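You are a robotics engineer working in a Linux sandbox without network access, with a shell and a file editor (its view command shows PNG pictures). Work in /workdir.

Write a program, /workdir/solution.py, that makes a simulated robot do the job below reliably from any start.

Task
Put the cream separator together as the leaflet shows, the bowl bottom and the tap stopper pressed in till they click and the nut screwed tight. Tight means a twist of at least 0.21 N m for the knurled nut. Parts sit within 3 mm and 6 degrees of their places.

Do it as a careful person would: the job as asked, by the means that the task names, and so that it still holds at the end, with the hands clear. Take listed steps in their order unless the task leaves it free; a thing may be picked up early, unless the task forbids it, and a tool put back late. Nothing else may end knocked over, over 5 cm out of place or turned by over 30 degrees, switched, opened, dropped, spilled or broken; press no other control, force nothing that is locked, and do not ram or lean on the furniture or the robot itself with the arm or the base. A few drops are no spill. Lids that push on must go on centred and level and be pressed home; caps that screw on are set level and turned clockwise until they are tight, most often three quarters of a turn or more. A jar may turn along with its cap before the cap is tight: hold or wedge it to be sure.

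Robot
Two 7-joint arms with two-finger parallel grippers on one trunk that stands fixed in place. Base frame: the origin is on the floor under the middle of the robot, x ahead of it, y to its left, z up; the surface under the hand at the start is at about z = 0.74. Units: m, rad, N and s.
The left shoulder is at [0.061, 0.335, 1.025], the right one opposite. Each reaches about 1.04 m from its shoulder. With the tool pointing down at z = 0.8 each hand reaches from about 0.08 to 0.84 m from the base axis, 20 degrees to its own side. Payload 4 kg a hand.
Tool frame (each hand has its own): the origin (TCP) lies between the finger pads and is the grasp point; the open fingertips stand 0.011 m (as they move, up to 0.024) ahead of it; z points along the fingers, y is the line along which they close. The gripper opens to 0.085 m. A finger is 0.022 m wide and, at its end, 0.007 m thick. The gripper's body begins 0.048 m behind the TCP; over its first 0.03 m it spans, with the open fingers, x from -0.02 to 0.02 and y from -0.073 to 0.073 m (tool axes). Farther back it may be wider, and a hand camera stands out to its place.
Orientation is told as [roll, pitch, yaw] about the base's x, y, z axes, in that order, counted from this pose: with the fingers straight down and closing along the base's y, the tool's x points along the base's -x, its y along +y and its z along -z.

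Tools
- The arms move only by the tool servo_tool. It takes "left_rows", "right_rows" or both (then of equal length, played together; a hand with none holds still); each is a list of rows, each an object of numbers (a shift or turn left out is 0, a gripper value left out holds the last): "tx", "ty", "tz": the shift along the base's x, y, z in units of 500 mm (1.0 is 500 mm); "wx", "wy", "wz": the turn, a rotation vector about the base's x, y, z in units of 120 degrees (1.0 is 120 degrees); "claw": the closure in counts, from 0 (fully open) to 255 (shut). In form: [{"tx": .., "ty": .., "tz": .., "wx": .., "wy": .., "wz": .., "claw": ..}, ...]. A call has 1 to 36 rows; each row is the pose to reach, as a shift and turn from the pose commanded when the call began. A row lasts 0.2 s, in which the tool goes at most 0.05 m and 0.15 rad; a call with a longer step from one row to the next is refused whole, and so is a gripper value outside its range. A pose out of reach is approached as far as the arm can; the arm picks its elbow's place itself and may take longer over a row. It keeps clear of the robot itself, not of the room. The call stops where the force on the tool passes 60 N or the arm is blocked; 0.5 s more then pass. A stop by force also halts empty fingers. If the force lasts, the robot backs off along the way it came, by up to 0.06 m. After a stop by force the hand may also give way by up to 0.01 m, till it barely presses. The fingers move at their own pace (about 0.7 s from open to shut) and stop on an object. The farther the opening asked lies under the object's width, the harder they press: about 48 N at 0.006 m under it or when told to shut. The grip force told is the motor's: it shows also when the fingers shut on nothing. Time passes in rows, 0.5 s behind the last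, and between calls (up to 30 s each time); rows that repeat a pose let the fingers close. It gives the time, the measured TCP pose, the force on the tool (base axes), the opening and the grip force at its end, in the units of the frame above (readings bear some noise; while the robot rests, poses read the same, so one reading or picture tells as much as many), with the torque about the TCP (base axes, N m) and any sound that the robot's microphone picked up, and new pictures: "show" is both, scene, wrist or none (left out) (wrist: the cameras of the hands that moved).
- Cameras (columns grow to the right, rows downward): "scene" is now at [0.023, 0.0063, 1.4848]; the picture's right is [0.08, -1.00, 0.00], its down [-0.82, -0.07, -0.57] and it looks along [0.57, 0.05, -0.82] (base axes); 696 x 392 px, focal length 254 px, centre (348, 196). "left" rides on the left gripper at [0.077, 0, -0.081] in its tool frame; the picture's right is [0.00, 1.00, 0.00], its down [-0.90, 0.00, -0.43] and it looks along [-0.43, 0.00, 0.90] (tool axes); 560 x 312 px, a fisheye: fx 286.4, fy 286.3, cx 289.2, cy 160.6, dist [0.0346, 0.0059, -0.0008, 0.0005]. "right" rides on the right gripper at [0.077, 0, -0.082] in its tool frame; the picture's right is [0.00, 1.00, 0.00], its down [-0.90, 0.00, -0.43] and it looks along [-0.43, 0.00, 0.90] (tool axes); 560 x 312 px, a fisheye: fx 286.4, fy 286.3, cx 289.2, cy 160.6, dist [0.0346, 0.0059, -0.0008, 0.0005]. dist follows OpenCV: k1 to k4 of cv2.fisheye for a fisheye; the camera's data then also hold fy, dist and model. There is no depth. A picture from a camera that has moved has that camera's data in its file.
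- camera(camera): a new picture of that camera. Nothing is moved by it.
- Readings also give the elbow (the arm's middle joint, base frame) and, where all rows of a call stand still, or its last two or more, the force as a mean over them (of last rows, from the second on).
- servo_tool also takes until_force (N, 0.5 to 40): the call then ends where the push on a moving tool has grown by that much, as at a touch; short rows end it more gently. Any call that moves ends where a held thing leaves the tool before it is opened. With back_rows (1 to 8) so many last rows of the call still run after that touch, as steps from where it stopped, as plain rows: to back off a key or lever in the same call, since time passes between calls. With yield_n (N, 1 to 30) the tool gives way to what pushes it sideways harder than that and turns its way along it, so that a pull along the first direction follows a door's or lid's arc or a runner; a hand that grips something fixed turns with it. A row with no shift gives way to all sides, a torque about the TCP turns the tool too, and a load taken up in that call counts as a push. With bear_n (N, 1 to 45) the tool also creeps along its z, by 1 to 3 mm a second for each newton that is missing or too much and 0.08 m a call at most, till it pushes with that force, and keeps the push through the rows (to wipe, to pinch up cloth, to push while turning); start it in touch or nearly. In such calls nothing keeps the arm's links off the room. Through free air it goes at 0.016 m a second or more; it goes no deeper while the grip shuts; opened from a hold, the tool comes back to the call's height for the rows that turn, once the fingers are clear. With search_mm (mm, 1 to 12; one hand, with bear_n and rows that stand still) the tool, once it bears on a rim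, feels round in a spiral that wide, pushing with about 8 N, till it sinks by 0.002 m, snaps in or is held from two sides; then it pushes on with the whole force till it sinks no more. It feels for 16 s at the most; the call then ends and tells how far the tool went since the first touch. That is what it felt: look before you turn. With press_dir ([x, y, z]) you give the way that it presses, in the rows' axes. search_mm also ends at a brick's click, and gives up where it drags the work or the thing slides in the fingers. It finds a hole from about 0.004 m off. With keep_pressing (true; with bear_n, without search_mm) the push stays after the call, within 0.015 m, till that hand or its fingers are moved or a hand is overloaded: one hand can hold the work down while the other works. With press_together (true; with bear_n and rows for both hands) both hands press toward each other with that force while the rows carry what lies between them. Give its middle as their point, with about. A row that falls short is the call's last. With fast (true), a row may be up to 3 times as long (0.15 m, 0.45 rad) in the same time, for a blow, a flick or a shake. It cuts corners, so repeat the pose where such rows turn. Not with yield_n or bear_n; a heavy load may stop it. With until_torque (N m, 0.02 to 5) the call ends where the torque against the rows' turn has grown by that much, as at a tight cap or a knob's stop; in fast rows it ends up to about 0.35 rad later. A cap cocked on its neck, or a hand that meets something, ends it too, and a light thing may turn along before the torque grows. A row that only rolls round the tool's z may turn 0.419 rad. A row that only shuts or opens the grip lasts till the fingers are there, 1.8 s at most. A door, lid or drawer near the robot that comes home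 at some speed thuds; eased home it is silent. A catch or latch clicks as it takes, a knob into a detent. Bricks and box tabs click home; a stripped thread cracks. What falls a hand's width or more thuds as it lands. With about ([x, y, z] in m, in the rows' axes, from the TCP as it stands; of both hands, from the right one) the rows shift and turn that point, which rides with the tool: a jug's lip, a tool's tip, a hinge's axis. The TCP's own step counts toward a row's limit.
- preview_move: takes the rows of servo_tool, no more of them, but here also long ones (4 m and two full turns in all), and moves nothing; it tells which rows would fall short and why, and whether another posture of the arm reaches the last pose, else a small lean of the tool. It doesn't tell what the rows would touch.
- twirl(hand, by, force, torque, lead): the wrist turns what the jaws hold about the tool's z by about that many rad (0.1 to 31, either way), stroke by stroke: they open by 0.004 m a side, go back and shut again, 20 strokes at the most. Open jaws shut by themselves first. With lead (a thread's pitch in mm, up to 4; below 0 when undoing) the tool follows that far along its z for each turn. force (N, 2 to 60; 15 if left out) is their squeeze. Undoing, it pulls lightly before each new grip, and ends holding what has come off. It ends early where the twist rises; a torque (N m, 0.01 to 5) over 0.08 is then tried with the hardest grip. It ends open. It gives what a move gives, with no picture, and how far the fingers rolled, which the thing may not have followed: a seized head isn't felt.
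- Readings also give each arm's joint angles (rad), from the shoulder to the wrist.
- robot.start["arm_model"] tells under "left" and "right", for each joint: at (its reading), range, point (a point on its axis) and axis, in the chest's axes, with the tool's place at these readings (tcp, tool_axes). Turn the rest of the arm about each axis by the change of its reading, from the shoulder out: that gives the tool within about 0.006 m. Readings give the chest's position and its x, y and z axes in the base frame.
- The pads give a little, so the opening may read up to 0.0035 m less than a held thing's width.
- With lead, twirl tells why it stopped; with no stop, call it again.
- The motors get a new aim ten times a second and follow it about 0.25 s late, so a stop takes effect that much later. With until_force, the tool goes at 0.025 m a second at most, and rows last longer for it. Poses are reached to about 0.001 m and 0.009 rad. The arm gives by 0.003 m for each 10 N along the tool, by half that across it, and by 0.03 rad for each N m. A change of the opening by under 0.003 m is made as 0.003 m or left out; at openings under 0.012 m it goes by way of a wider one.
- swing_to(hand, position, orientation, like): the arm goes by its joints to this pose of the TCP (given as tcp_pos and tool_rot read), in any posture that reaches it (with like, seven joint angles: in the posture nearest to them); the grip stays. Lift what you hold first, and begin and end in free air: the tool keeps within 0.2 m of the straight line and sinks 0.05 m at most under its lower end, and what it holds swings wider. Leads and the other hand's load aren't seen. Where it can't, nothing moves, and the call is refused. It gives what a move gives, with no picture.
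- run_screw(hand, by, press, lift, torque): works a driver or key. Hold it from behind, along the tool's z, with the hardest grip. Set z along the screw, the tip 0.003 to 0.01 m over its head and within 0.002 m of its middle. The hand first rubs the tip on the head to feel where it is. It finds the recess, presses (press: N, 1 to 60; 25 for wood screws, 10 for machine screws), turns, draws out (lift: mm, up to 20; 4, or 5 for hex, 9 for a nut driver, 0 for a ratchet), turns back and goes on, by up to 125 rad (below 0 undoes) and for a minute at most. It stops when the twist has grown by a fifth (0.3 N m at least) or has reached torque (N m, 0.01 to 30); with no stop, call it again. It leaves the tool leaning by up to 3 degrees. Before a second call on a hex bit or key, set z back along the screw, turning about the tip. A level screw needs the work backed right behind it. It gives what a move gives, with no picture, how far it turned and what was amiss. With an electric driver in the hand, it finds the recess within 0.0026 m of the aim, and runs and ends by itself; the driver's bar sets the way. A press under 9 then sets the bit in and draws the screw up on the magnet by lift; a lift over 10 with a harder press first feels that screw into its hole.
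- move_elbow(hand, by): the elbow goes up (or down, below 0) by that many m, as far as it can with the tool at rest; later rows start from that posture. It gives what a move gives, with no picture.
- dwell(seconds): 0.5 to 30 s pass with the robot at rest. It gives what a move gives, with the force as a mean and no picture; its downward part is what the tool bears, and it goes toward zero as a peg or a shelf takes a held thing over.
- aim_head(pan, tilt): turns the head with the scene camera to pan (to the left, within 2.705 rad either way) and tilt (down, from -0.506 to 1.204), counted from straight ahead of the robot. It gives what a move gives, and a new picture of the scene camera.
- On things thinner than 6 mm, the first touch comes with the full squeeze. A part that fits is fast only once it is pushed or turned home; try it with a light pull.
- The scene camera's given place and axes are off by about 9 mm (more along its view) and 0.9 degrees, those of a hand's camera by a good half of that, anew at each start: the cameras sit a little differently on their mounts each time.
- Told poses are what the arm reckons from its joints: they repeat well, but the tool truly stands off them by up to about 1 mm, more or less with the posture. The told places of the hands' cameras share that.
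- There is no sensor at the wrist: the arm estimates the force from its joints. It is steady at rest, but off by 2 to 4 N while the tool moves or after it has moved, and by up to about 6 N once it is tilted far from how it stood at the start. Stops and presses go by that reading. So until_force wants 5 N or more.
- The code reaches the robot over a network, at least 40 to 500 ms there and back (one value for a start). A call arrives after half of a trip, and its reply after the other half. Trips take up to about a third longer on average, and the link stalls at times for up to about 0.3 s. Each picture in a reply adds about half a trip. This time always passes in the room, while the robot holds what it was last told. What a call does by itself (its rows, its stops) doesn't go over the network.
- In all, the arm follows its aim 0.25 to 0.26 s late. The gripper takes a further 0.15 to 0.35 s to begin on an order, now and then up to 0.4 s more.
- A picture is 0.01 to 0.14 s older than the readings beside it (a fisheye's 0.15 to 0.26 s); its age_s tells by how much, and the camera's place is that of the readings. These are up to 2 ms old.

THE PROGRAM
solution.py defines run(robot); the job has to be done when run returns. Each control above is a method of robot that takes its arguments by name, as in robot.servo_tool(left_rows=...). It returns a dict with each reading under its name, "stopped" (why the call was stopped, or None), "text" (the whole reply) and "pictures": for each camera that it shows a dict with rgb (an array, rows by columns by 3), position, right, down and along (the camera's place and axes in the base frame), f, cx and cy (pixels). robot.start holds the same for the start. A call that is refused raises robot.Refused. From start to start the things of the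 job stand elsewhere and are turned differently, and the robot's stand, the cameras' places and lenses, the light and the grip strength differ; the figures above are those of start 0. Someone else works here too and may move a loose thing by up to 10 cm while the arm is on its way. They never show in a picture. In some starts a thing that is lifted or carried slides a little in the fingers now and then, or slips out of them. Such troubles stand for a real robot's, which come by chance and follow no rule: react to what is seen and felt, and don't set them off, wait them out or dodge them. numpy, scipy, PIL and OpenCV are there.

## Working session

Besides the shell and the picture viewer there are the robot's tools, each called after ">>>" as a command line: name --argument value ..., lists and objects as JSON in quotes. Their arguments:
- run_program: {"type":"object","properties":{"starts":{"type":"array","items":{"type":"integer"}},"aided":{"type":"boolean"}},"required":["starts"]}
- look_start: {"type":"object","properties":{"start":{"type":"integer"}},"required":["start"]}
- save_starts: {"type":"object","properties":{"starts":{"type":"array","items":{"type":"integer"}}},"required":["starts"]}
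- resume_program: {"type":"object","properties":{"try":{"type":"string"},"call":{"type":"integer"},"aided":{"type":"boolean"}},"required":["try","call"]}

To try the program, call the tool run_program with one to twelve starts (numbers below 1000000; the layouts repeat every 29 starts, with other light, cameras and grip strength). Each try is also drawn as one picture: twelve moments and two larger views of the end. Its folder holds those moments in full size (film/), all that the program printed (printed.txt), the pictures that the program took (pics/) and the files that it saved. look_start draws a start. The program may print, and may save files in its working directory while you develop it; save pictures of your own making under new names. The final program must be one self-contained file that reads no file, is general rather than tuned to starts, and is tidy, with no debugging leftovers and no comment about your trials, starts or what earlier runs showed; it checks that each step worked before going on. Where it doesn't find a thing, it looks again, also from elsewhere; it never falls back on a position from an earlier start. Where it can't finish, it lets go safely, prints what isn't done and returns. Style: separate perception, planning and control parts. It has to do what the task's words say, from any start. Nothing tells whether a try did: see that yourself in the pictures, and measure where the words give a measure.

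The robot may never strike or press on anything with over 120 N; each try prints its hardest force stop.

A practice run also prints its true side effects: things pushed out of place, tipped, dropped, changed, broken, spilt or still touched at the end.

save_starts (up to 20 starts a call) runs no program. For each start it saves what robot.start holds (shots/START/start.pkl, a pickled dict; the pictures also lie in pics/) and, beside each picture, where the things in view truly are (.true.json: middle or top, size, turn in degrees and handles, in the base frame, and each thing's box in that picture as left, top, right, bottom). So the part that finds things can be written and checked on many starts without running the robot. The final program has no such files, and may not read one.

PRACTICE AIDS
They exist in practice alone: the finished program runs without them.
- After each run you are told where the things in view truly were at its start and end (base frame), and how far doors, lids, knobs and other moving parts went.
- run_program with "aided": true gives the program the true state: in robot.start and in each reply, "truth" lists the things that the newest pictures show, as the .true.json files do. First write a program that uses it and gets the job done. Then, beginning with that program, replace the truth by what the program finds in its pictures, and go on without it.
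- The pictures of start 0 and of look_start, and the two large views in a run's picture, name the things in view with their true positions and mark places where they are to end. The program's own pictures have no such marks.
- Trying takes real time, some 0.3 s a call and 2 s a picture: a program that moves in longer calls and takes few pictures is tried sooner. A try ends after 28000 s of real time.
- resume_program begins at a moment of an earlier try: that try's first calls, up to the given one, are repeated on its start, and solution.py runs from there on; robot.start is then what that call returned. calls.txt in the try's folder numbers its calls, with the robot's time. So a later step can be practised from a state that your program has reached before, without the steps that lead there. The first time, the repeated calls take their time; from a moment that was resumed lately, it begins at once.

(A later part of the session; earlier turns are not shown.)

```bash
cd /workdir; cat src/c_camera.py src/d_search.py
```

```text
# ======================================================================================
# Perception: pictures, and fitting shapes to the edges in them
# ======================================================================================

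COLOUR_WINDOWS = {  # hue in degrees, saturation, value
    TEAL: ((148, 205), (0.14, 2), (0.12, 2)),
    WOOD: ((26, 64), (0.2, 0.64), (0.3, 2)),
    RED: ((-20, 17), (0.2, 2), (0.14, 2)),
    ORANGE: ((17, 38), (0.38, 2), (0.35, 2)),
    YELLOW: ((39, 60), (0.35, 2), (0.25, 2)),
    BRASS: ((35, 80), (0.25, 2), (0.12, 2)),
    BLUE: ((208, 245), (0.3, 2), (0.2, 2)),
    WHITE: ((-99, 399), (-1, 0.25), (0.42, 2)),
    STEEL: ((-99, 399), (-1, 0.22), (0.2, 2)),
    BLACK: ((-99, 399), (-1, 2), (-1, 0.27)),
}
DIRECTIONS = 8


class View:
    """One picture of a hand camera, with the tool's pose and the camera's mount on the tool."""

    def __init__(self, picture, tool, mount, gap):
        self.rgb = np.ascontiguousarray(picture["rgb"]).astype(np.float32)
        self.focal = np.array([picture["f"], picture.get("fy", picture["f"])])
        self.middle = np.array([picture["cx"], picture["cy"]])
        self.distortion = np.array(picture["dist"], float)
        self.size = np.array(self.rgb.shape[1::-1])
        self.tool, self.mount, self.gap = tool, mount, gap

    @property
    def camera(self):
        return self.tool @ self.mount

    def _bend(self, angle):
        k, square = self.distortion, angle * angle
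        return 1 + square * (k[0] + square * (k[1] + square * (k[2] + square * k[3])))

    def project(self, points):
        q = self.camera.local(points)
        off_axis = np.hypot(q[..., 0], q[..., 1]) + 1e-12
        angle = np.minimum(np.arctan2(off_axis, q[..., 2]), 1.6)
        return self.middle + self.focal * q[..., :2] * (angle * self._bend(angle) / off_axis)[..., None]

    def slopes(self, points):
        """Pixels of the points, and how they change with each world coordinate (n x 2 x 3)."""
        pixels = self.project(points[:, None] + 1e-5 * np.vstack([np.zeros(3), np.eye(3)]))
        return pixels[:, 0], (pixels[:, 1:] - pixels[:, :1]).transpose(0, 2, 1) / 1e-5

    def rays(self, pixels):
        q = (np.asarray(pixels, float) - self.middle) / self.focal
        bent = np.linalg.norm(q, axis=-1, keepdims=True) + 1e-12
        angle = bent
        for _ in range(6):
            angle = bent / self._bend(angle)
        return np.concatenate([q / bent * np.sin(angle), np.cos(angle)], -1) @ self.camera.R.T

    def at_height(self, pixels, height):
        eye, rays = self.camera.p, self.rays(pixels)
        return eye + rays * ((height - eye[2]) / np.minimum(rays[..., 2:], -1e-3))

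    @cached_property
    def open_mask(self):
        """Pixels that the hand's own fingers do not cover."""
        mask = np.ones(self.size[::-1], np.uint8)
        for solid in finger_pads(self.gap) + finger_links(self.gap):
            outline = cv2.convexHull(self.project(self.tool.place(solid.corners(0.02))).astype(np.float32))
            cv2.fillConvexPoly(mask, np.round(outline).astype(np.int32), 0)
        return cv2.erode(mask, np.ones((7, 7), np.uint8), borderValue=0) > 0

    @cached_property
    def colours(self):
        """How well each pixel fits each colour, from 0 to 1 (colours x rows x columns)."""
        hue, saturation, value = cv2.split(cv2.cvtColor(cv2.GaussianBlur(self.rgb, (0, 0), 0.6) / 255,
                                                        cv2.COLOR_RGB2HSV))
        channels, soft = (np.where(hue > 300, hue - 360, hue), saturation, value), (8, 0.1, 0.12)
        return np.array([np.prod([np.clip(np.minimum(c - low, high - c) / width + 0.5, 0, 1)
                                  for c, (low, high), width in zip(channels, COLOUR_WINDOWS[colour], soft)], axis=0)
                         for colour in range(len(COLOUR_WINDOWS))], np.float16)

    @cached_property
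    def edge_maps(self):
        """How near each pixel is to an edge of each direction, from 0 to 1."""
        smooth = cv2.GaussianBlur(self.rgb, (0, 0), 0.7)
        gx, gy = (cv2.Sobel(smooth, cv2.CV_32F, *order, scale=1 / 8) for order in ((1, 0), (0, 1)))
        cos, sin = (gx * gx - gy * gy).sum(2), 2 * (gx * gy).sum(2)
        energy = np.hypot(cos, sin) + 1e-6
        strength = energy / (energy + 0.6 * (smooth.mean(2) + 30))
        maps = []
        for angle in np.arange(DIRECTIONS) * 2 * np.pi / DIRECTIONS:
            agreement = np.clip((cos * np.cos(angle) + sin * np.sin(angle)) / energy * 1.6 - 0.6, 0, 1)
            maps.append(cv2.GaussianBlur(cv2.dilate((strength * agreement).astype(np.float32), None), (0, 0), 0.8))
        return np.array(maps, np.float16)

    def index(self, pixels):
        """Row and column of the nearest pixels; what lies outside goes to the border."""
        column, row = np.moveaxis(np.clip(np.round(pixels), 0, self.size - 1).astype(np.intp), -1, 0)
        return row, column

    def shows(self, pixels):
        return self.open_mask[self.index(pixels)]

    def sample(self, pixels):
        pixels = pixels.astype(np.float32)
        return cv2.remap(self.rgb, pixels[..., 0], pixels[..., 1], cv2.INTER_LINEAR, borderMode=cv2.BORDER_REPLICATE)


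@dataclass
class Matches:
    """Edge points of a shape, each with the way to the picture's nearest edge."""

    points: np.ndarray
    slope: np.ndarray
    miss: np.ndarray
    strength: np.ndarray
    weight: np.ndarray

    def rows(self, about):
        """How the miss shrinks with a shift and a turn of the shape."""
        return np.c_[self.slope, np.cross(self.points - about, self.slope)]

    def trust(self, reach):
        return self.weight * self.strength / (1 + (self.miss / max(0.6, reach / 3)) ** 2)


def match_edges(view, thing, reach, others=(), by_colour=False, behind_fingers=True):
    """Looks across each visible edge of the thing, up to `reach` pixels, for an edge in the picture.

    By colour, only a step from the thing's own colour to another counts: coarse, but hard to mistake.
    """
    eye, pose = view.camera.p, thing.pose
    points, tangents, out, weight, colour = thing.shape.edges(pose.local(eye))
    points, tangents, out = pose.place(points), tangents @ pose.R.T, out @ pose.R.T
    pixels, slopes = view.slopes(points)
    keep = view.shows(pixels) if behind_fingers else np.all((pixels > 3) & (pixels < view.size - 4), axis=1)
    if by_colour:
        keep &= weight == 1
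    for other in others:
        keep &= ~other.hides(points, eye)
    if not keep.any():
        return Matches(np.zeros((0, 3)), np.zeros((0, 3)), *np.zeros((3, 0)))
    points, pixels, slopes, weight = points[keep], pixels[keep], slopes[keep], weight[keep]
    along = np.einsum("nij,nj->ni", slopes, tangents[keep])
    weight = weight * np.clip(np.linalg.norm(along, axis=1) * thing.shape.spacing / 3, 0, 1)
    along = unit(along)
    across = np.c_[along[:, 1], -along[:, 0]]
    across *= np.where(np.einsum("ni,nij,nj->n", across, slopes, out[keep]) < 0, -1, 1)[:, None]
    offsets = np.arange(-reach - 1, reach + 1.01, 0.5)
    line = pixels[:, None] + offsets[:, None] * across[:, None]
    if by_colour:
        inside, outside = (sum(view.colours[(colour[keep, None], *view.index(line + k * side * across[:, None]))]
                               .astype(np.float32) for k in (0.7, 1.7, 2.7)) / 3 for side in (-1, 1))
        contrast = 40 * np.maximum(inside - outside, 0)[:, 1:-1] ** 2
    else:
        profile = sum(view.sample(line + k * along[:, None]) for k in (-1.2, 0, 1.2)) / 3
        brightness = profile.mean((1, 2))[:, None]
        contrast = np.linalg.norm(profile[:, 2:] - profile[:, :-2], axis=2) * np.sqrt(130 / (brightness + 30))
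    left, middle, right = contrast[:, :-2], contrast[:, 1:-1], contrast[:, 2:]
    offsets = offsets[2:-2]
    strength = middle ** 2 / (middle ** 2 + 14 ** 2)
    merit = (middle >= left) * (middle >= right) * strength * middle ** 0.3 * np.exp(-(offsets / reach) ** 2)
    row, best = np.arange(len(points)), merit.argmax(1)
    left, middle, right = left[row, best], middle[row, best], right[row, best]
    miss = offsets[best] + 0.25 * np.clip((right - left) / (2 * middle - left - right + 1e-6), -1, 1)
    return Matches(points, np.einsum("ni,nij->nj", across, slopes), miss,
                   strength[row, best] * (merit[row, best] > 0), weight)


def stiffness(shift, twist, axes=np.eye(3)):
    """Information matrix of a pose that is known to these deviations along and about the axes."""
    matrix = np.zeros((6, 6))
    for block, deviation in ((slice(0, 3), shift), (slice(3, 6), twist)):
        matrix[block, block] = axes @ np.diag(np.broadcast_to(deviation, 3) ** -2.0) @ axes.T
    return matrix


def nudged(pose, step, about):
    return pose.turned(turn(step[3:]), about).shifted(step[:3])


def offset_of(pose, reference, point):
    """The shift (of a point of the shape) and the turn that lead from the reference to the pose."""
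    return np.r_[pose.place(point) - reference.place(point), rotvec_of(pose.R @ reference.R.T)]


EDGE_NOISE = 1.5


def fit(thing, views, prior, reaches=(6, 4, 3, 2, 2), others=(), anchor=None, by_colour=False):
    """Moves the thing so that its edges lie on those in the views, held back by the prior."""
    anchor, centre = anchor or thing.pose, thing.shape.centre
    thing = thing.at(thing.pose)
    for reach in reaches:
        about = thing.centre
        matrix, vector = prior.copy(), -prior @ offset_of(thing.pose, anchor, centre)
        for view in views:
            matches = match_edges(view, thing, reach, others, by_colour)
            rows, trust = matches.rows(about), matches.trust(reach) / EDGE_NOISE ** 2
            matrix += rows.T @ (rows * trust[:, None])
            vector += rows.T @ (trust * matches.miss)
        thing.pose = nudged(thing.pose, np.linalg.solve(matrix, vector), about)
    return thing


def edge_support(thing, views, others=()):
    """The share of the thing's visible edges that the views bear out, and how many were visible."""
    found = total = 0.0
    for view in views:
        matches = match_edges(view, thing, 2.5, others)
        found += (matches.weight * matches.strength * np.exp(-(matches.miss / 1.5) ** 2)).sum()
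        total += matches.weight.sum()
    return found / (total + 5), total


def calibrate(mount, views, things, priors, finger_views, reaches=(24, 16, 12, 9, 7, 5, 5, 3, 2, 2, 2)):
    """Adjusts a camera's mount, in place, along with the things that its views show.

    The fingers tie the camera to the tool; things seen from several sides do the rest.
    """
    anchors, told = [thing.pose for thing in things], Pose(mount.p, mount.R)
    blocks = [slice(6 * k, 6 * k + 6) for k in range(1 + len(things) + len(views))]
    wobble = np.zeros((len(views), 6))
    for reach in reaches:
        matrix, vector = np.zeros((blocks[-1].stop,) * 2), np.zeros(blocks[-1].stop)

        def hold(block, information, offset):
            matrix[block, block] += information
            vector[block] -= information @ offset

        def mount_rows(view, matches):
            return -matches.rows(view.camera.p) @ np.kron(np.eye(2), view.tool.R)

        def add(rows, matches, scale=1.0):
            trust = scale * matches.trust(reach) / EDGE_NOISE ** 2
            matrix[:] += rows.T @ (rows * trust[:, None])
            vector[:] += rows.T @ (trust * matches.miss)

        hold(blocks[0], stiffness(5 * MM, 0.01), offset_of(mount, told, np.zeros(3)))
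        for block, thing, prior, anchor in zip(blocks[1:], things, priors, anchors):
            hold(block, prior, offset_of(thing.pose, anchor, thing.shape.centre))
        for view in finger_views:
            fingers = Thing("fingers", Shape(finger_pads(view.gap), plain=finger_links(view.gap)), view.tool)
            fingers.shape.spacing = 1.5 * MM
            matches = match_edges(view, fingers, reach, by_colour=reach > 4, behind_fingers=False)
            rows = np.zeros((len(matches.miss), len(vector)))
            rows[:, blocks[0]] = mount_rows(view, matches)
            add(rows, matches, 0.15 / len(finger_views))
        for k, view in enumerate(views):
            own = blocks[1 + len(things) + k]
            hold(own, stiffness(0.3 * MM, 0.001), wobble[k])
            told_tool, view.tool = view.tool, nudged(view.tool, wobble[k], view.tool.p)
            for block, thing in zip(blocks[1:], things):
                matches = match_edges(view, thing, reach, [t for t in things if t is not thing], reach > 4)
                rows = np.zeros((len(matches.miss), len(vector)))
                rows[:, blocks[0]] = mount_rows(view, matches)
                rows[:, block] = matches.rows(thing.centre)
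                rows[:, own] = -matches.rows(view.tool.p)
                add(rows, matches)
            view.tool = told_tool
        step = np.linalg.solve(matrix, vector).reshape(-1, 6)
        moved = nudged(mount, step[0], mount.p)
        mount.p, mount.R = moved.p, moved.R
        for thing, change in zip(things, step[1:]):
            thing.pose = nudged(thing.pose, change, thing.centre)
        wobble += step[1 + len(things):]
        for view in (*views, *finger_views):
            vars(view).pop("open_mask", None)
    return wobble


# ======================================================================================
# Perception: finding things on the table
# ======================================================================================

TABLE = 0.74
CELL = 3 * MM
GRID = np.stack(np.mgrid[0.2:1.15:CELL, -0.8:0.8:CELL], -1)
MARGIN = 40

STENCILS = {  # colour, height, weight, and a patch's middle and half sizes (mm)
    "base": [(RED, 96, 2.0, (0, 0, 43, 43)), (RED, 96, -1.0, (0, 0, 80, 80)), (STEEL, 96, 0.5, (0, 0, 6, 6)),
             (WOOD, 78, 0.5, (111, 48, 22, 7)), (WOOD, 78, -0.5, (111, 48, 35, 30)),
             *((RED, 10, 0.15, (x, y, 9, 9)) for x in (-62, 62) for y in (-57, 57))],
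    "board": [(WOOD, 10, 2.0, (0, 0, 172, 130)), (TEAL, 10, -3.0, (0, 0, 172, 130)), (TEAL, 10, 3.0, (0, 0, 195, 153)),
              (BLUE, 30, 0.1, (*NECKED_PEG, 18, 18))],
    "leaflet": [(WHITE, 0, 1.0, (40, 0, 40, 210)), (TEAL, 0, -1.0, (20, 0, 20, 210)), (TEAL, 0, 0.7, (-15, 0, 15, 210)),
                (TEAL, 0, 0.2, (10, 230, 20, 15)), (TEAL, 0, 0.2, (10, -230, 20, 15))],
}


def plan_view(views, layers, height, masks=None, unseen=0.0):
    """A map of the table from above: each view's layer, taken to lie at a height over the table."""
    points = np.dstack([GRID, np.full(GRID.shape[:2], TABLE + height)])
    total, weight = np.zeros((2, *GRID.shape[:2]), np.float32)
    for k, (view, layer) in enumerate(zip(views, layers)):
        index = view.index(view.project(points))
        share = (masks[k] if masks else view.open_mask)[index] * unit(view.camera.p - points)[..., 2] ** 6
        total += share * layer[index]
        weight += share
    return (total + 1e-3 * unseen) / (weight + 1e-3)


def find_fixture(name, views, yaws):
    """Lays the fixture's stencil over maps of the colours, and returns it where it fits best."""
    maps = {key: plan_view(views, [view.colours[key[0]] for view in views], key[1] * MM)[::2, ::2]
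            for key in {entry[:2] for entry in STENCILS[name]}}
    size = int(np.ceil((np.linalg.norm(SHAPES[name].hull[:, :2], axis=1).max() + 0.04) / (2 * CELL)))
    offsets = np.stack(np.mgrid[-size:size + 1, -size:size + 1], -1) * 2 * CELL / MM
    best = Thing(name, SHAPES[name], Pose(), -np.inf)
    for yaw in yaws:
        local, kernels = offsets @ turn_z(yaw)[:2, :2], dict.fromkeys(maps, 0)
        for colour, height, weight, patch in STENCILS[name]:
            inside = np.clip((patch[2:] - np.abs(local - patch[:2])).min(-1) / 6 + 0.5, 0, 1)
            kernels[colour, height] += weight * inside / inside.sum()
        score = sum(cv2.filter2D(maps[key], -1, kernels[key], borderType=cv2.BORDER_CONSTANT) for key in maps)
        if score.max() > best.score:
            best.pose = Pose([*GRID[::2, ::2].reshape(-1, 2)[score.argmax()], TABLE], turn_z(yaw))
            best.score = float(score.max())
    return best


def table_top(views):
    """Which cells of the map lie on the table."""
    teal = plan_view(views, [view.colours[TEAL] for view in views], 0.0) > 0.6
    teal = cv2.morphologyEx(teal.astype(np.uint8), cv2.MORPH_OPEN, np.ones((5, 5), np.uint8))
    _, labels, stats, _ = cv2.connectedComponentsWithStats(cv2.dilate(teal, np.ones((15, 15), np.uint8)))
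    cells = cv2.findNonZero(teal * (labels == 1 + stats[1:, cv2.CC_STAT_AREA].argmax()))
    return cv2.erode(cv2.fillConvexPoly(np.zeros_like(teal), cv2.convexHull(cells), 1), None, iterations=5) > 0


def outline(view, pose, solid):
    pixels = view.project(pose.place(solid.corners(15 * MM)))
    return np.round(cv2.convexHull(pixels.astype(np.float32))).astype(np.int32)


def unexplained(view, known):
    """The pixels that no known thing covers, and how much each looks like a part on the table or board."""
    mask, board = view.open_mask.astype(np.uint8), np.zeros(view.size[::-1], np.uint8)
    for thing in known:
        for solid in thing.shape.solids:
            slab = thing.name == "board" and solid in thing.shape.seen
            cv2.fillConvexPoly(board if slab else mask, outline(view, thing.pose, solid), int(slab))
    ground = np.maximum(view.colours[TEAL], view.colours[WOOD] * cv2.dilate(board, None, iterations=2))
    busy = np.sort(view.edge_maps[::2], axis=0)[-2:].mean(0) * (cv2.morphologyEx(
        board, cv2.MORPH_GRADIENT, None, iterations=4) == 0)
    return cv2.erode(mask, None, iterations=2) > 0, np.maximum(1 - ground, np.clip(3 * busy - 0.6, 0, 1))


def colour_support(thing, views, others=()):
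    """The share of the thing's visible skin that has its colour in the views."""
    found = total = 0.0
    for view in views:
        points, colour = thing.shape.visible_skin(thing.pose.local(view.camera.p))
        points = thing.pose.place(points)
        pixels = view.project(points)
        seen = view.shows(pixels)
        for other in others:
            seen &= ~other.hides(points, view.camera.p)
        found += view.colours[(colour, *view.index(pixels))][seen].sum(dtype=float)
        total += seen.sum()
    return found / (total + 2)


def merit(edges, colour):
    return edges * (0.4 + 0.6 * np.minimum(colour / 0.5, 1))


def rate_places(shape, R, places, views, masks):
    """How well the shape, turned by R, fits the views with its centre at each of some nearby places."""
    sums, middle = np.zeros((4, len(places))), places.mean(0)
    pose = Pose(middle - R @ shape.centre, R)
    for view, mask in zip(views, masks):
        eye = pose.local(view.camera.p)
        points, tangents, _, weight, _ = shape.edges(eye, 2.5 * shape.spacing)
        skin, colour = shape.visible_skin(eye, 24)
        points, skin = pose.place(points), pose.place(skin)
        along = view.project(points + MM * tangents @ R.T) - view.project(points)
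        direction = np.round(np.arctan2(-along[:, 0], along[:, 1]) / np.pi * DIRECTIONS).astype(int) % DIRECTIONS
        for k, (spots, layers, layer, share) in enumerate(((points, view.edge_maps, direction, weight),
                                                           (skin, view.colours, colour, 1.0))):
            index = view.index(view.project(spots + (places - middle)[:, None]))
            seen = mask[index] * share
            sums[2 * k] += (layers[(layer, *index)] * seen).sum(1)
            sums[2 * k + 1] += seen.sum(1) + 0.2 * np.sum(share * np.ones(len(spots)))
    return merit(sums[0] / (sums[1] + 1e-9), sums[2] / (sums[3] + 1e-9))


def orientations(shape, tilts):
    for tilt in tilts:
        sweep = shape.radius * (np.sin(min(tilt * DEG, np.pi - tilt * DEG)) if shape.symmetric else 0.5)
        count = max(1, round(2 * np.pi * sweep / (7 * MM)))
        for yaw in np.arange(count) * 2 * np.pi / count:
            yield turn_z(yaw) @ turn_y(tilt * DEG)


def best_views(views, masks, point, radius, count):
    """The views that show most of the surroundings of a point, and from steeply above."""
    around = point + 0.7 * radius * np.array([level(angle) for angle in range(6)])
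    worth = [mask[view.index(view.project(around))].mean() * unit(view.camera.p - point)[2] ** 3
             / np.linalg.norm(view.camera.p - point) for view, mask in zip(views, masks)]
    return [k for k in np.argsort(worth)[::-1][:count] if worth[k] > 0.15 * max(worth)]


def judge(thing, views, others):
    """Scores the thing by how well the views bear it out."""
    thing.score = float(merit(edge_support(thing, views, others)[0], colour_support(thing, views, others)))
    return thing


def clashes(thing, others, depth=9 * MM):
    near = [o for o in others if np.linalg.norm(o.centre - thing.centre) < o.shape.radius + thing.shape.radius]
    hull = thing.pose.place(thing.shape.hull)
    return hull[:, 2].min() < TABLE - depth or any(other.distance(hull).min() < -depth for other in near)


def search(name, views, known, region, tilts, heights=(0.0, 10 * MM)):
    """Candidates for a loose part in a region of the map, best first.

    The part is tried in the given tilts, resting at the given heights, wherever the pictures show
    something that the known things do not explain.
    """
    shape = SHAPES[name]
    masks, odd = zip(*(unexplained(view, known) for view in views))
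    clutter = cv2.GaussianBlur(plan_view(views, odd, 12 * MM, masks, unseen=0.4), (0, 0), 1)
    clutter = np.pad(cv2.morphologyEx(clutter, cv2.MORPH_OPEN, None), MARGIN)
    reach = np.ones((2 * round(0.6 * shape.radius / CELL) + 1,) * 2, np.uint8)
    near = cv2.dilate((clutter > 0.6).astype(np.uint8), reach)[MARGIN:-MARGIN, MARGIN:-MARGIN]
    cells, hits = np.argwhere((near > 0) & region), []
    for R in orientations(shape, tilts) if len(cells) else ():
        footprint = np.unique(np.round((shape.skin - shape.centre) @ R[:2].T * 0.9 / CELL).astype(int), axis=0)
        spots = cells[:, None] + footprint[::len(footprint) // 60 + 1] + MARGIN
        cover = clutter[spots[..., 0], spots[..., 1]].mean(1)
        seeds = GRID[tuple(cells[cover > 0.6].T)]
        rise = -((shape.hull - shape.centre) @ R[2]).min()
        while len(seeds):
            in_tile = np.abs(seeds - seeds[0] - (0.04, 0)).max(1) < 0.06
            tile, seeds = seeds[in_tile], seeds[~in_tile]
            places = np.vstack([np.c_[tile, np.full(len(tile), TABLE + height + rise)] for height in heights])
            chosen = best_views(views, masks, places.mean(0), shape.radius, 3)
            rating = rate_places(shape, R, places, [views[k] for k in chosen], [masks[k] for k in chosen])
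            hits.append((rating.max(), Pose(places[rating.argmax()] - R @ shape.centre, R)))
    found, tried = [], []
    for _, pose in sorted(hits, key=lambda hit: -hit[0]):
        thing = Thing(name, shape, pose)
        if sum(np.linalg.norm(thing.centre - centre) < 0.03 for centre in tried) < 3 and len(tried) < 9:
            tried.append(thing.centre)
            near = [views[k] for k in best_views(views, masks, thing.centre, shape.radius, 4)]
            thing = judge(fit(thing, near, stiffness(6 * MM, 0.15), others=known), near, known)
            if not clashes(thing, known):
                found.append(thing)
    return sorted(found, key=lambda thing: -thing.score)
```

```bash
cd /workdir; cat src/e_kinematics.py src/f_planning.py
```

```text
# ======================================================================================
# Planning: what the arms reach
# ======================================================================================

TOOL_DOWN = np.diag([-1.0, 1.0, -1.0])


def tool_axes(camera_side, lean=0.0):
    """Tool orientation with the camera toward a heading and the fingers leaning toward that side."""
    return turn_z(camera_side + np.pi) @ turn_y(lean) @ TOOL_DOWN


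class Kinematics:
    """One arm's joints, from the model that the robot tells."""

    STRETCH = 0.734

    def __init__(self, model, chest):
        points = chest.place(model["point"])
        self.shoulder = np.r_[points[0, :2], points[1, 2]]
        self.upper = np.linalg.norm(points[3] - points[1])
        self.fore = np.linalg.norm(points[5] - points[3])
        self.hand = np.linalg.norm(chest.place(model["tcp"]) - points[5])
        self.mirror = np.sign(np.dot(model["axis"][6], model["tool_axes"][2]))

    def upright_posture(self, p, R):
        """Joint angles with the elbow at its highest, for one or many tool poses, and the arm's stretch."""
        z, y = R[..., 2], R[..., 1]
        line = p - self.hand * z - self.shoulder
        stretch = np.linalg.norm(line, axis=-1)
        d = np.clip(stretch, 0.15, self.upper + self.fore - 1e-4)
        pan, out = np.arctan2(line[..., 1], line[..., 0]), np.hypot(line[..., 0], line[..., 1])
        lift = np.arctan2(out, line[..., 2]) - np.arccos((self.upper ** 2 + d * d - self.fore ** 2)
                                                         / (2 * self.upper * d))
        bend = np.arccos((d * d - self.upper ** 2 - self.fore ** 2) / (2 * self.upper * self.fore))
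        slope = lift + bend
        fore = np.stack([np.sin(slope) * np.cos(pan), np.sin(slope) * np.sin(pan), np.cos(slope)], -1)
        hinge, wrist = np.stack([-np.sin(pan), np.cos(pan), 0 * pan], -1), unit(np.cross(fore, z))

        def about(axis, a, b):
            return np.arctan2((np.cross(a, b) * axis).sum(-1), (a * b).sum(-1))

        joints = [-self.mirror * pan, lift, 0 * pan, bend, self.mirror * about(fore, hinge, wrist),
                  np.arccos(np.clip((fore * z).sum(-1), -1, 1)), self.mirror * about(z, -wrist, y)]
        return np.stack(joints, -1), stretch

    def strain(self, p, R):
        """How awkward tool poses are for the arm: 0 at ease, infinite where out of reach."""
        joints, stretch = self.upright_posture(p, R)
        _, lift, _, bend, roll, pitch, spin = np.moveaxis(joints, -1, 0)
        overs = ((stretch - 0.68) / 0.04, (bend - 2.15) / 0.25, (pitch - 1.75) / 0.2, (0.45 - pitch) / 0.25,
                 (np.abs(spin) - 2.4) / 0.35, (np.abs(roll) - 1.9) / 0.6, (0.2 - lift) / 0.3)
        cost = sum(np.maximum(over, 0) ** 2 for over in overs)
        beyond = (stretch > self.STRETCH) | (bend > 2.47) | (pitch > 2.0) | (np.abs(spin) > 2.95) | (
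            np.abs(roll) > 2.8)
        return np.where(beyond, np.inf, cost)

    def within_reach(self, pose, stretch=0.715):
        """The pose, drawn level toward the shoulder if it lies too far out."""
        line = pose.p - self.hand * pose.axis - self.shoulder
        out = np.hypot(line[0], line[1])
        allowed = np.sqrt(max(stretch ** 2 - line[2] ** 2, 0.01))
        return pose.shifted(min(0.0, allowed - out) * level(heading(line)))

    def forearm(self, pose):
        """Where the forearm lies at a tool pose: the wrist, with z toward the elbow."""
        (pan, lift, *_), _ = self.upright_posture(pose.p, pose.R)
        elbow = self.shoulder + self.upper * (np.sin(lift) * level(-self.mirror * pan) + np.cos(lift) * UP)
        wrist = pose.p - self.hand * pose.axis
        return Pose(wrist, turn(swing(UP, elbow - wrist)))

    def can_follow(self, path):
        """Whether the arm gets along the path without meeting a limit or flipping its wrist."""
        p, R = np.array([pose.p for pose in path]), np.array([pose.R for pose in path])
        joints, _ = self.upright_posture(p, R)
        return np.isfinite(self.strain(p, R)[2:]).all() and np.abs(np.diff(joints, axis=0)).max(initial=0) < 0.9


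def glide(start, end, step=0.04, extra_turns=0):
    """Poses on the way from one pose to another: a straight shift, a lean and a roll about the fingers."""
    lean = swing(start.axis, end.axis)
    rest = (turn(lean) @ start.R).T @ end.R
    roll = np.arctan2(rest[1, 0], rest[0, 0]) + 2 * np.pi * extra_turns
    count = max(np.linalg.norm(end.p - start.p) / step, (np.linalg.norm(lean) + abs(roll)) / 0.135, 1)
    return [Pose(start.p + (end.p - start.p) * s, turn(lean * s) @ start.R @ turn_z(roll * s))
            for s in np.linspace(0, 1, int(np.ceil(count)) + 1)[1:]]


# ======================================================================================
# Planning: grips, free room and ways
# ======================================================================================

@dataclass(frozen=True)
class Grip:
    """A way to take a part, in millimetres and degrees.

    The pads close across the part's axis (radius 0) or on its wall. The point at `height` lies
    `depth` behind the fingertips, unless they would then reach below `floor`. The fingers lean
    from the part's axis, about the line along which they close, by one of `leans`.
    """

    radius: float
    height: float
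    depth: float
    width: float
    opening: float
    leans: tuple
    floor: float = -np.inf
    squeeze: float = 7.0
    cost: float = 0.0

    def tool(self, lean):
        """The tool's pose in the part's frame."""
        R = turn_y(lean) @ TOOL_DOWN
        height = max(self.height, self.floor + self.depth * np.cos(lean) + 11 * abs(np.sin(lean)))
        ahead = fingertip(self.width * MM) - self.depth * MM
        return Pose(np.array([0, self.radius, height]) * MM - ahead * R[:, 2], R)


@dataclass(frozen=True)
class Part:
    """What the job needs to know about a kind of part. Heights are in millimetres over the table."""

    seat: float
    grips: tuple
    rests: tuple = (0,)
    place_leans: tuple = (0, 50)
    drop: float = 0.0
    spout: float = 0.0


def wall_grips(radius, width, floor, opening, leans=(0, 12, 24, 36)):
    return tuple(Grip(side * radius, 0, 5, width, opening, leans, floor) for side in (-1, 1))


PARTS = {
    "bowl bottom": Part(90, (Grip(0, 42, 12, 11.8, 32, (50, 58, 66, 74, 82, 90, 100, 111, 125, 140)),
                             Grip(0, 58, 9, 11.8, 32, (40, 50, 58, 66, 74, 82, 90, 100, 111, 125), cost=0.3),
                             Grip(0, 72, 12, 11.8, 32, (0, 15, 30), cost=0.3)),
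                        rests=(111, 117, 105), place_leans=(0, 91)),
    "rubber ring": Part(100.7, wall_grips(33.3, 5.4, 0.6, 15, (0, 24, 30, 36, 42)), drop=4),
    "milk distributor": Part(103.3, (Grip(0, 38, 12, 20.4, 40, (0, 10, 20, 30, 40, 50)),
                                     Grip(0, 42, 6, 20.4, 36, (0, 20, 40), cost=0.5)), rests=(0, 20)),
    "cone disc": Part(105, (Grip(0, 1, 4.5, 56, 68, (0, 8, 16, 24), squeeze=5),), drop=18),
    "necked disc": Part(121, (Grip(0, 22, 5, 28.7, 44, (0, 10, 20, 30), floor=16.5),)),
    "bowl hood": Part(105, (Grip(0, 55, 5, 39, 56, (0, 10, 20, 30, 40), floor=49),), rests=(0, 12)),
    "knurled nut": Part(167, (Grip(0, 6, 5, 32, 46, (0, 12, 24, 36, 48), floor=1.6),), place_leans=(0, 0)),
    "skim milk spout": Part(90.5, wall_grips(56.9, 3.7, 55, 14), spout=180),
    "cream spout": Part(152.3, wall_grips(56.8, 3.7, 19, 15), spout=235),
    "float chamber": Part(182, wall_grips(57.3, 3, 29.5, 15)),
    "milk float": Part(193, (Grip(0, 20, 4, 12.6, 30, (0, 10, 20, 30), floor=16),
                             Grip(0, 7, 5, 50, 64, (0, 15, 30), floor=1.6, cost=1.0)), drop=12),
    "milk tank": Part(215.7, wall_grips(86, 2.5, 62, 18)),
    "tap stopper": Part(226, (Grip(0, 96, 8, 24, 40, (0, 15, 30, 40, 50, 58, 66, 76, 90, 105)),
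                              Grip(0, 96, 3, 24, 40, (40, 50, 58, 66, 76, 90, 105, 120), cost=0.3)),
                        rests=(94, 80, 105), place_leans=(0, 67)),
}

BODY_SHAPE = Shape(HAND_BODY)
FOREARM_SHAPE = Shape([rod(WHITE, 48, (0, 0, z), (0, 0, z + 30)) for z in range(-30, 300, 30)])
AMPLE = 8 * MM
STANDOFF = 45 * MM


@lru_cache(maxsize=None)
def finger_shapes(gap_mm):
    return Shape(finger_pads(gap_mm * MM)), Shape(finger_links(gap_mm * MM))


class Obstacles:
    """The table and some things on it, made ready for many checks of distance."""

    def __init__(self, things):
        self.things = list(things)
        self.hulls = [thing.pose.place(thing.shape.hull) for thing in self.things]
        self.low = np.reshape([hull.min(0) for hull in self.hulls], (-1, 3))
        self.high = np.reshape([hull.max(0) for hull in self.hulls], (-1, 3))

    def room(self, shape, pose, limit=AMPLE):
        """The distance of a shape at a pose from the nearest obstacle (below 0 in overlap), up to a limit."""
        points = pose.place(shape.hull)
        low, high = points.min(0), points.max(0)
        room, reach = min(limit, low[2] - TABLE), max(limit, 0)
        for k in np.nonzero(((self.low < high + reach) & (self.high > low - reach)).all(1))[0]:
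            thing = self.things[k]
            for solid, local in ((thing.shape, thing.pose.local(points)), (shape, pose.local(self.hulls[k]))):
                near = ((local > solid.low - reach) & (local < solid.high + reach)).all(1)
                if near.any():
                    room = min(room, solid.distance(local[near]).min())
        return room

    def hand_room(self, kinematics, pose, gap, limit=AMPLE):
        """How much room the hand and forearm have beyond the least that each piece of them needs."""
        pads, links = finger_shapes(round(gap / MM))
        room = limit
        for shape, need in ((BODY_SHAPE, 6 * MM), (pads, 0.5 * MM), (links, 2 * MM), (FOREARM_SHAPE, 25 * MM)):
            if room > -3 * MM:
                at = kinematics.forearm(pose) if shape is FOREARM_SHAPE else pose
                room = self.room(shape, at, room + need) - need
        return room


def upright_frame(thing):
    """The thing's pose, turned about its own axis so that its y is level, if its shape allows that."""
    pose = thing.pose
    return Pose(pose.p, turn_z(heading(pose.axis)) @ turn_y(pose.tilt)) if thing.shape.symmetric else pose


def resting_pose(shape, place, yaw, tilt):
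    """The pose of a shape that rests on the table with its centre over a place."""
    R = turn_z(yaw) @ turn_y(tilt)
    return Pose([*(place - (R @ shape.centre)[:2]), TABLE - (shape.hull @ R[2]).min()], R)


@dataclass
class Stop:
    """Where the tool takes or leaves a part (with the part's pose), and the way back from there."""

    tool: Pose
    part: Pose
    way: np.ndarray
    cost: float
    drop: float = 0.0


@dataclass
class Transfer:
    hand: str
    grip: Grip
    pick: Stop
    place: Stop
    cost: float
    final: bool = True


class Planner:
    """Chooses hands, grips and ways among the things that are known."""

    def __init__(self, kinematics, things):
        self.kinematics, self.things = kinematics, things

    def obstacles(self, *left_out):
        return Obstacles(thing for thing in self.things if thing not in left_out)

    def ease(self, hand, tools):
        """The cost of tool poses: the arm's strain, the tool's tilt, and reaching across the body."""
        kinematics = self.kinematics[hand]
        p, R = np.array([tool.p for tool in tools]), np.array([tool.R for tool in tools])
        tilt = np.arccos(np.clip(-R[:, 2, 2], -1, 1))
        across = np.maximum(-np.sign(kinematics.shoulder[1]) * p[:, 1], 0)
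        spin = kinematics.upright_posture(p, R)[0][:, 6]
        return (kinematics.strain(p, R) + 0.8 * tilt ** 2 + 3 * R[:, 2, 1] ** 2 + (across / 0.15) ** 2
                + 0.08 * spin ** 2 + np.where((across > 0.25) | (tilt > 92 * DEG), np.inf, 0))

    def stop(self, hand, thing, grip, part, tool, obstacles, most_drop=0.0, straight_up=False):
        """Checks the room for taking or leaving the thing at a pose. Returns None if there is too little."""
        kinematics, opening = self.kinematics[hand], grip.opening * MM
        drop = 0.0
        while (room := min(obstacles.hand_room(kinematics, tool.raised(drop), gap)
                           for gap in (grip.width * MM, opening))) <= 0:
            drop += max(1.5 * MM, -room)
            if drop > most_drop:
                return None
        itself = Obstacles([thing.at(part.raised(drop))])
        snug = min(obstacles.room(thing.shape, part), 0) - MM
        up = unit(UP - tool.R[:, 1] * tool.R[2, 1])
        for extra, way in ((0, up), (0.3, -tool.axis))[:1 if straight_up else 2]:
            least = room
            for back in (0.0, 0.012, 0.026, STANDOFF):
                away = tool.raised(drop).shifted(back * way)
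                for near in (itself, obstacles):
                    least = min(least, near.hand_room(kinematics, away, opening) + 2 * MM)
                if least <= 2 * MM * (room > 2 * MM) or obstacles.room(thing.shape, part.shifted(back * way)) < snug:
                    break
            else:
                if np.isfinite(kinematics.strain(away.p, away.R)):
                    crowding = 1.0 * (1 - min(least / (4 * MM), 1)) ** 2 + 0.3 * (1 - least / AMPLE)
                    return Stop(tool, part, way, extra + crowding * (drop == 0) + drop / 0.02, drop)
        return None

    def best_stop(self, hand, thing, grip, parts, tools, ease, obstacles, bound, **options):
        best = None
        for k in np.argsort(ease):
            if ease[k] >= (min(best.cost - 0.15 - best.drop / 0.02, bound) if best else bound):
                break
            stop = self.stop(hand, thing, grip, parts[k], tools[k], obstacles, **options)
            if stop:
                stop.cost += ease[k]
                best = stop if best is None or stop.cost < best.cost else best
        return best

    def transfer(self, thing, target, final=True, bound=12.0, moved=None):
        """The best hand and grip for bringing the thing to the target, or None if none costs under the bound."""
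        part, start = PARTS[thing.name], upright_frame(thing)
        obstacles = self.obstacles(thing, moved)
        turns = [Pose(R=turn_z(angle)) for angle in np.arange(0, 360, 15) * DEG]
        spins, azimuths = (turns, turns[:1]) if thing.shape.symmetric else (turns[:1], turns)
        picks, places = [start @ spin for spin in spins], [target @ spin for spin in spins]
        options = []
        for hand, grip, azimuth in itertools.product(HANDS, part.grips, azimuths):
            for lean in {sign * lean for lean in grip.leans for sign in (-1, 1)}:
                if final and not part.place_leans[0] <= abs(lean) <= part.place_leans[1]:
                    continue
                held = azimuth @ grip.tool(lean * DEG)
                tools = [[pose @ held for pose in poses] for poses in (picks, places)]
                ease = [self.ease(hand, poses) for poses in tools]
                options.append((grip.cost + ease[0].min() + ease[1].min(), hand, grip, tools, ease))
        best = None
        for least, hand, grip, tools, ease in sorted(options, key=lambda option: option[0]):
            if least >= bound:
                break
            place = self.best_stop(hand, thing, grip, places, tools[1], ease[1], obstacles,
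                                   bound - grip.cost - ease[0].min(), most_drop=part.drop * MM * final,
                                   straight_up=True)
            pick = place and self.best_stop(hand, thing, grip, picks, tools[0], ease[0], obstacles,
                                            bound - grip.cost - place.cost)
            if pick and grip.cost + pick.cost + place.cost < bound:
                best = Transfer(hand, grip, pick, place, grip.cost + pick.cost + place.cost, final)
                bound = best.cost - 0.2
        return best

    def free_places(self, thing, region, count=5):
        """Clear spots on the table, well apart, the handiest first."""
        taken = (~region).astype(np.uint8)
        for other in self.things:
            if other is not thing:
                cells = (other.pose.place(other.shape.hull)[:, 1::-1] - GRID[0, 0, ::-1]) / CELL
                cv2.fillConvexPoly(taken, cv2.convexHull(np.round(cells).astype(np.int32)), 1)
        room = cv2.distanceTransform(1 - taken, cv2.DIST_L2, 3) * CELL - thing.shape.radius
        reach = np.min([np.linalg.norm(GRID - k.shoulder[:2], axis=2) for k in self.kinematics.values()], axis=0)
        worth = (np.minimum(room, 0.06) - 0.6 * np.maximum(np.abs(reach - 0.5) - 0.08, 0)
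                 - 0.05 * np.linalg.norm(GRID - thing.centre[:2], axis=2))
        worth[room < 0.012] = -np.inf
        for _ in range(count):
            if np.isfinite(worth.max()):
                place = GRID.reshape(-1, 2)[worth.argmax()]
                worth[np.linalg.norm(GRID - place, axis=2) < 0.12] = -np.inf
                yield place

    def next_transfer(self, thing, seat, region, patience):
        """Brings the thing to its seat or, if that is too awkward, to where it can be taken better."""
        best = self.transfer(thing, seat)
        bound = best.cost - patience if best else 18.0
        tilt = PARTS[thing.name].rests[0] * DEG
        for place in self.free_places(thing, region) if bound > 0 else ():
            for yaw in np.arange(0, 360, 360 if thing.shape.symmetric and not tilt else 45) * DEG:
                staged = thing.at(resting_pose(thing.shape, place, yaw, tilt))
                second = self.transfer(staged, seat, bound=min(bound, 6.0), moved=thing)
                first = second and self.transfer(thing, staged.pose, False, bound - second.cost)
                if first:
                    best, bound = first, first.cost + second.cost - 0.7
            if best and not best.final:
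                break
        return best

    def path_room(self, hand, path, gap, held, obstacles, limit):
        kinematics = self.kinematics[hand]
        for pose in path:
            room = obstacles.hand_room(kinematics, pose, gap, limit)
            yield obstacles.room(held.shape, pose @ held.pose, room) if held else room

    def route(self, hand, start, goal, gap, held=None, left_out=None):
        """The lowest way with room from one tool pose to another: up, across and down. None if there is none.

        The pose of a held thing is given in the tool's frame.
        """
        kinematics, obstacles, margin = self.kinematics[hand], self.obstacles(left_out), 0.02
        ends = list(self.path_room(hand, (start, goal), gap, held, obstacles, margin))
        low = min(start.p[2], goal.p[2])
        heights = sorted({*(low + np.arange(0, 0.45, 0.03)), max(start.p[2], goal.p[2])})
        for height, detour, extra_turns in itertools.product(heights, (False, True), (0, 1, -1)):
            a, b = (kinematics.within_reach(pose.raised(height - pose.p[2])) if height > pose.p[2] else pose
                    for pose in (start, goal))
            if detour:
                middle = (a.p + b.p) / 2
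                outward = heading(middle - kinematics.shoulder)
                easy = kinematics.within_reach(Pose(middle, tool_axes(outward, 10 * DEG)), 0.66)
                across = glide(a, easy, extra_turns=extra_turns) + glide(easy, b)
            else:
                across = glide(a, b, extra_turns=extra_turns)
            path = [*glide(start, a, 0.025), *across, *glide(b, goal, 0.025)]
            if not kinematics.can_follow([start, *path]):
                continue
            p = np.array([pose.p for pose in path])
            need = np.min([np.full(len(p), margin - MM)] + [
                room - 2 * MM + 0.15 * np.maximum(np.linalg.norm(p[:, :2] - end.p[:2], axis=1) - 0.01, 0)
                for room, end in zip(ends, (start, goal))], axis=0)
            order = np.argsort(np.abs(np.arange(len(p)) - len(p) / 2) % 4, kind="stable")
            rooms = self.path_room(hand, [path[k] for k in order], gap, held, obstacles, margin)
            if all(room >= need[k] for room, k in zip(rooms, order)):
                return [pose for pose, before in zip(path, [start, *path])
                        if pose is path[-1] or np.abs(pose.p - before.p).max() + np.abs(pose.R - before.R).max() > 1e-6]
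        return None
```

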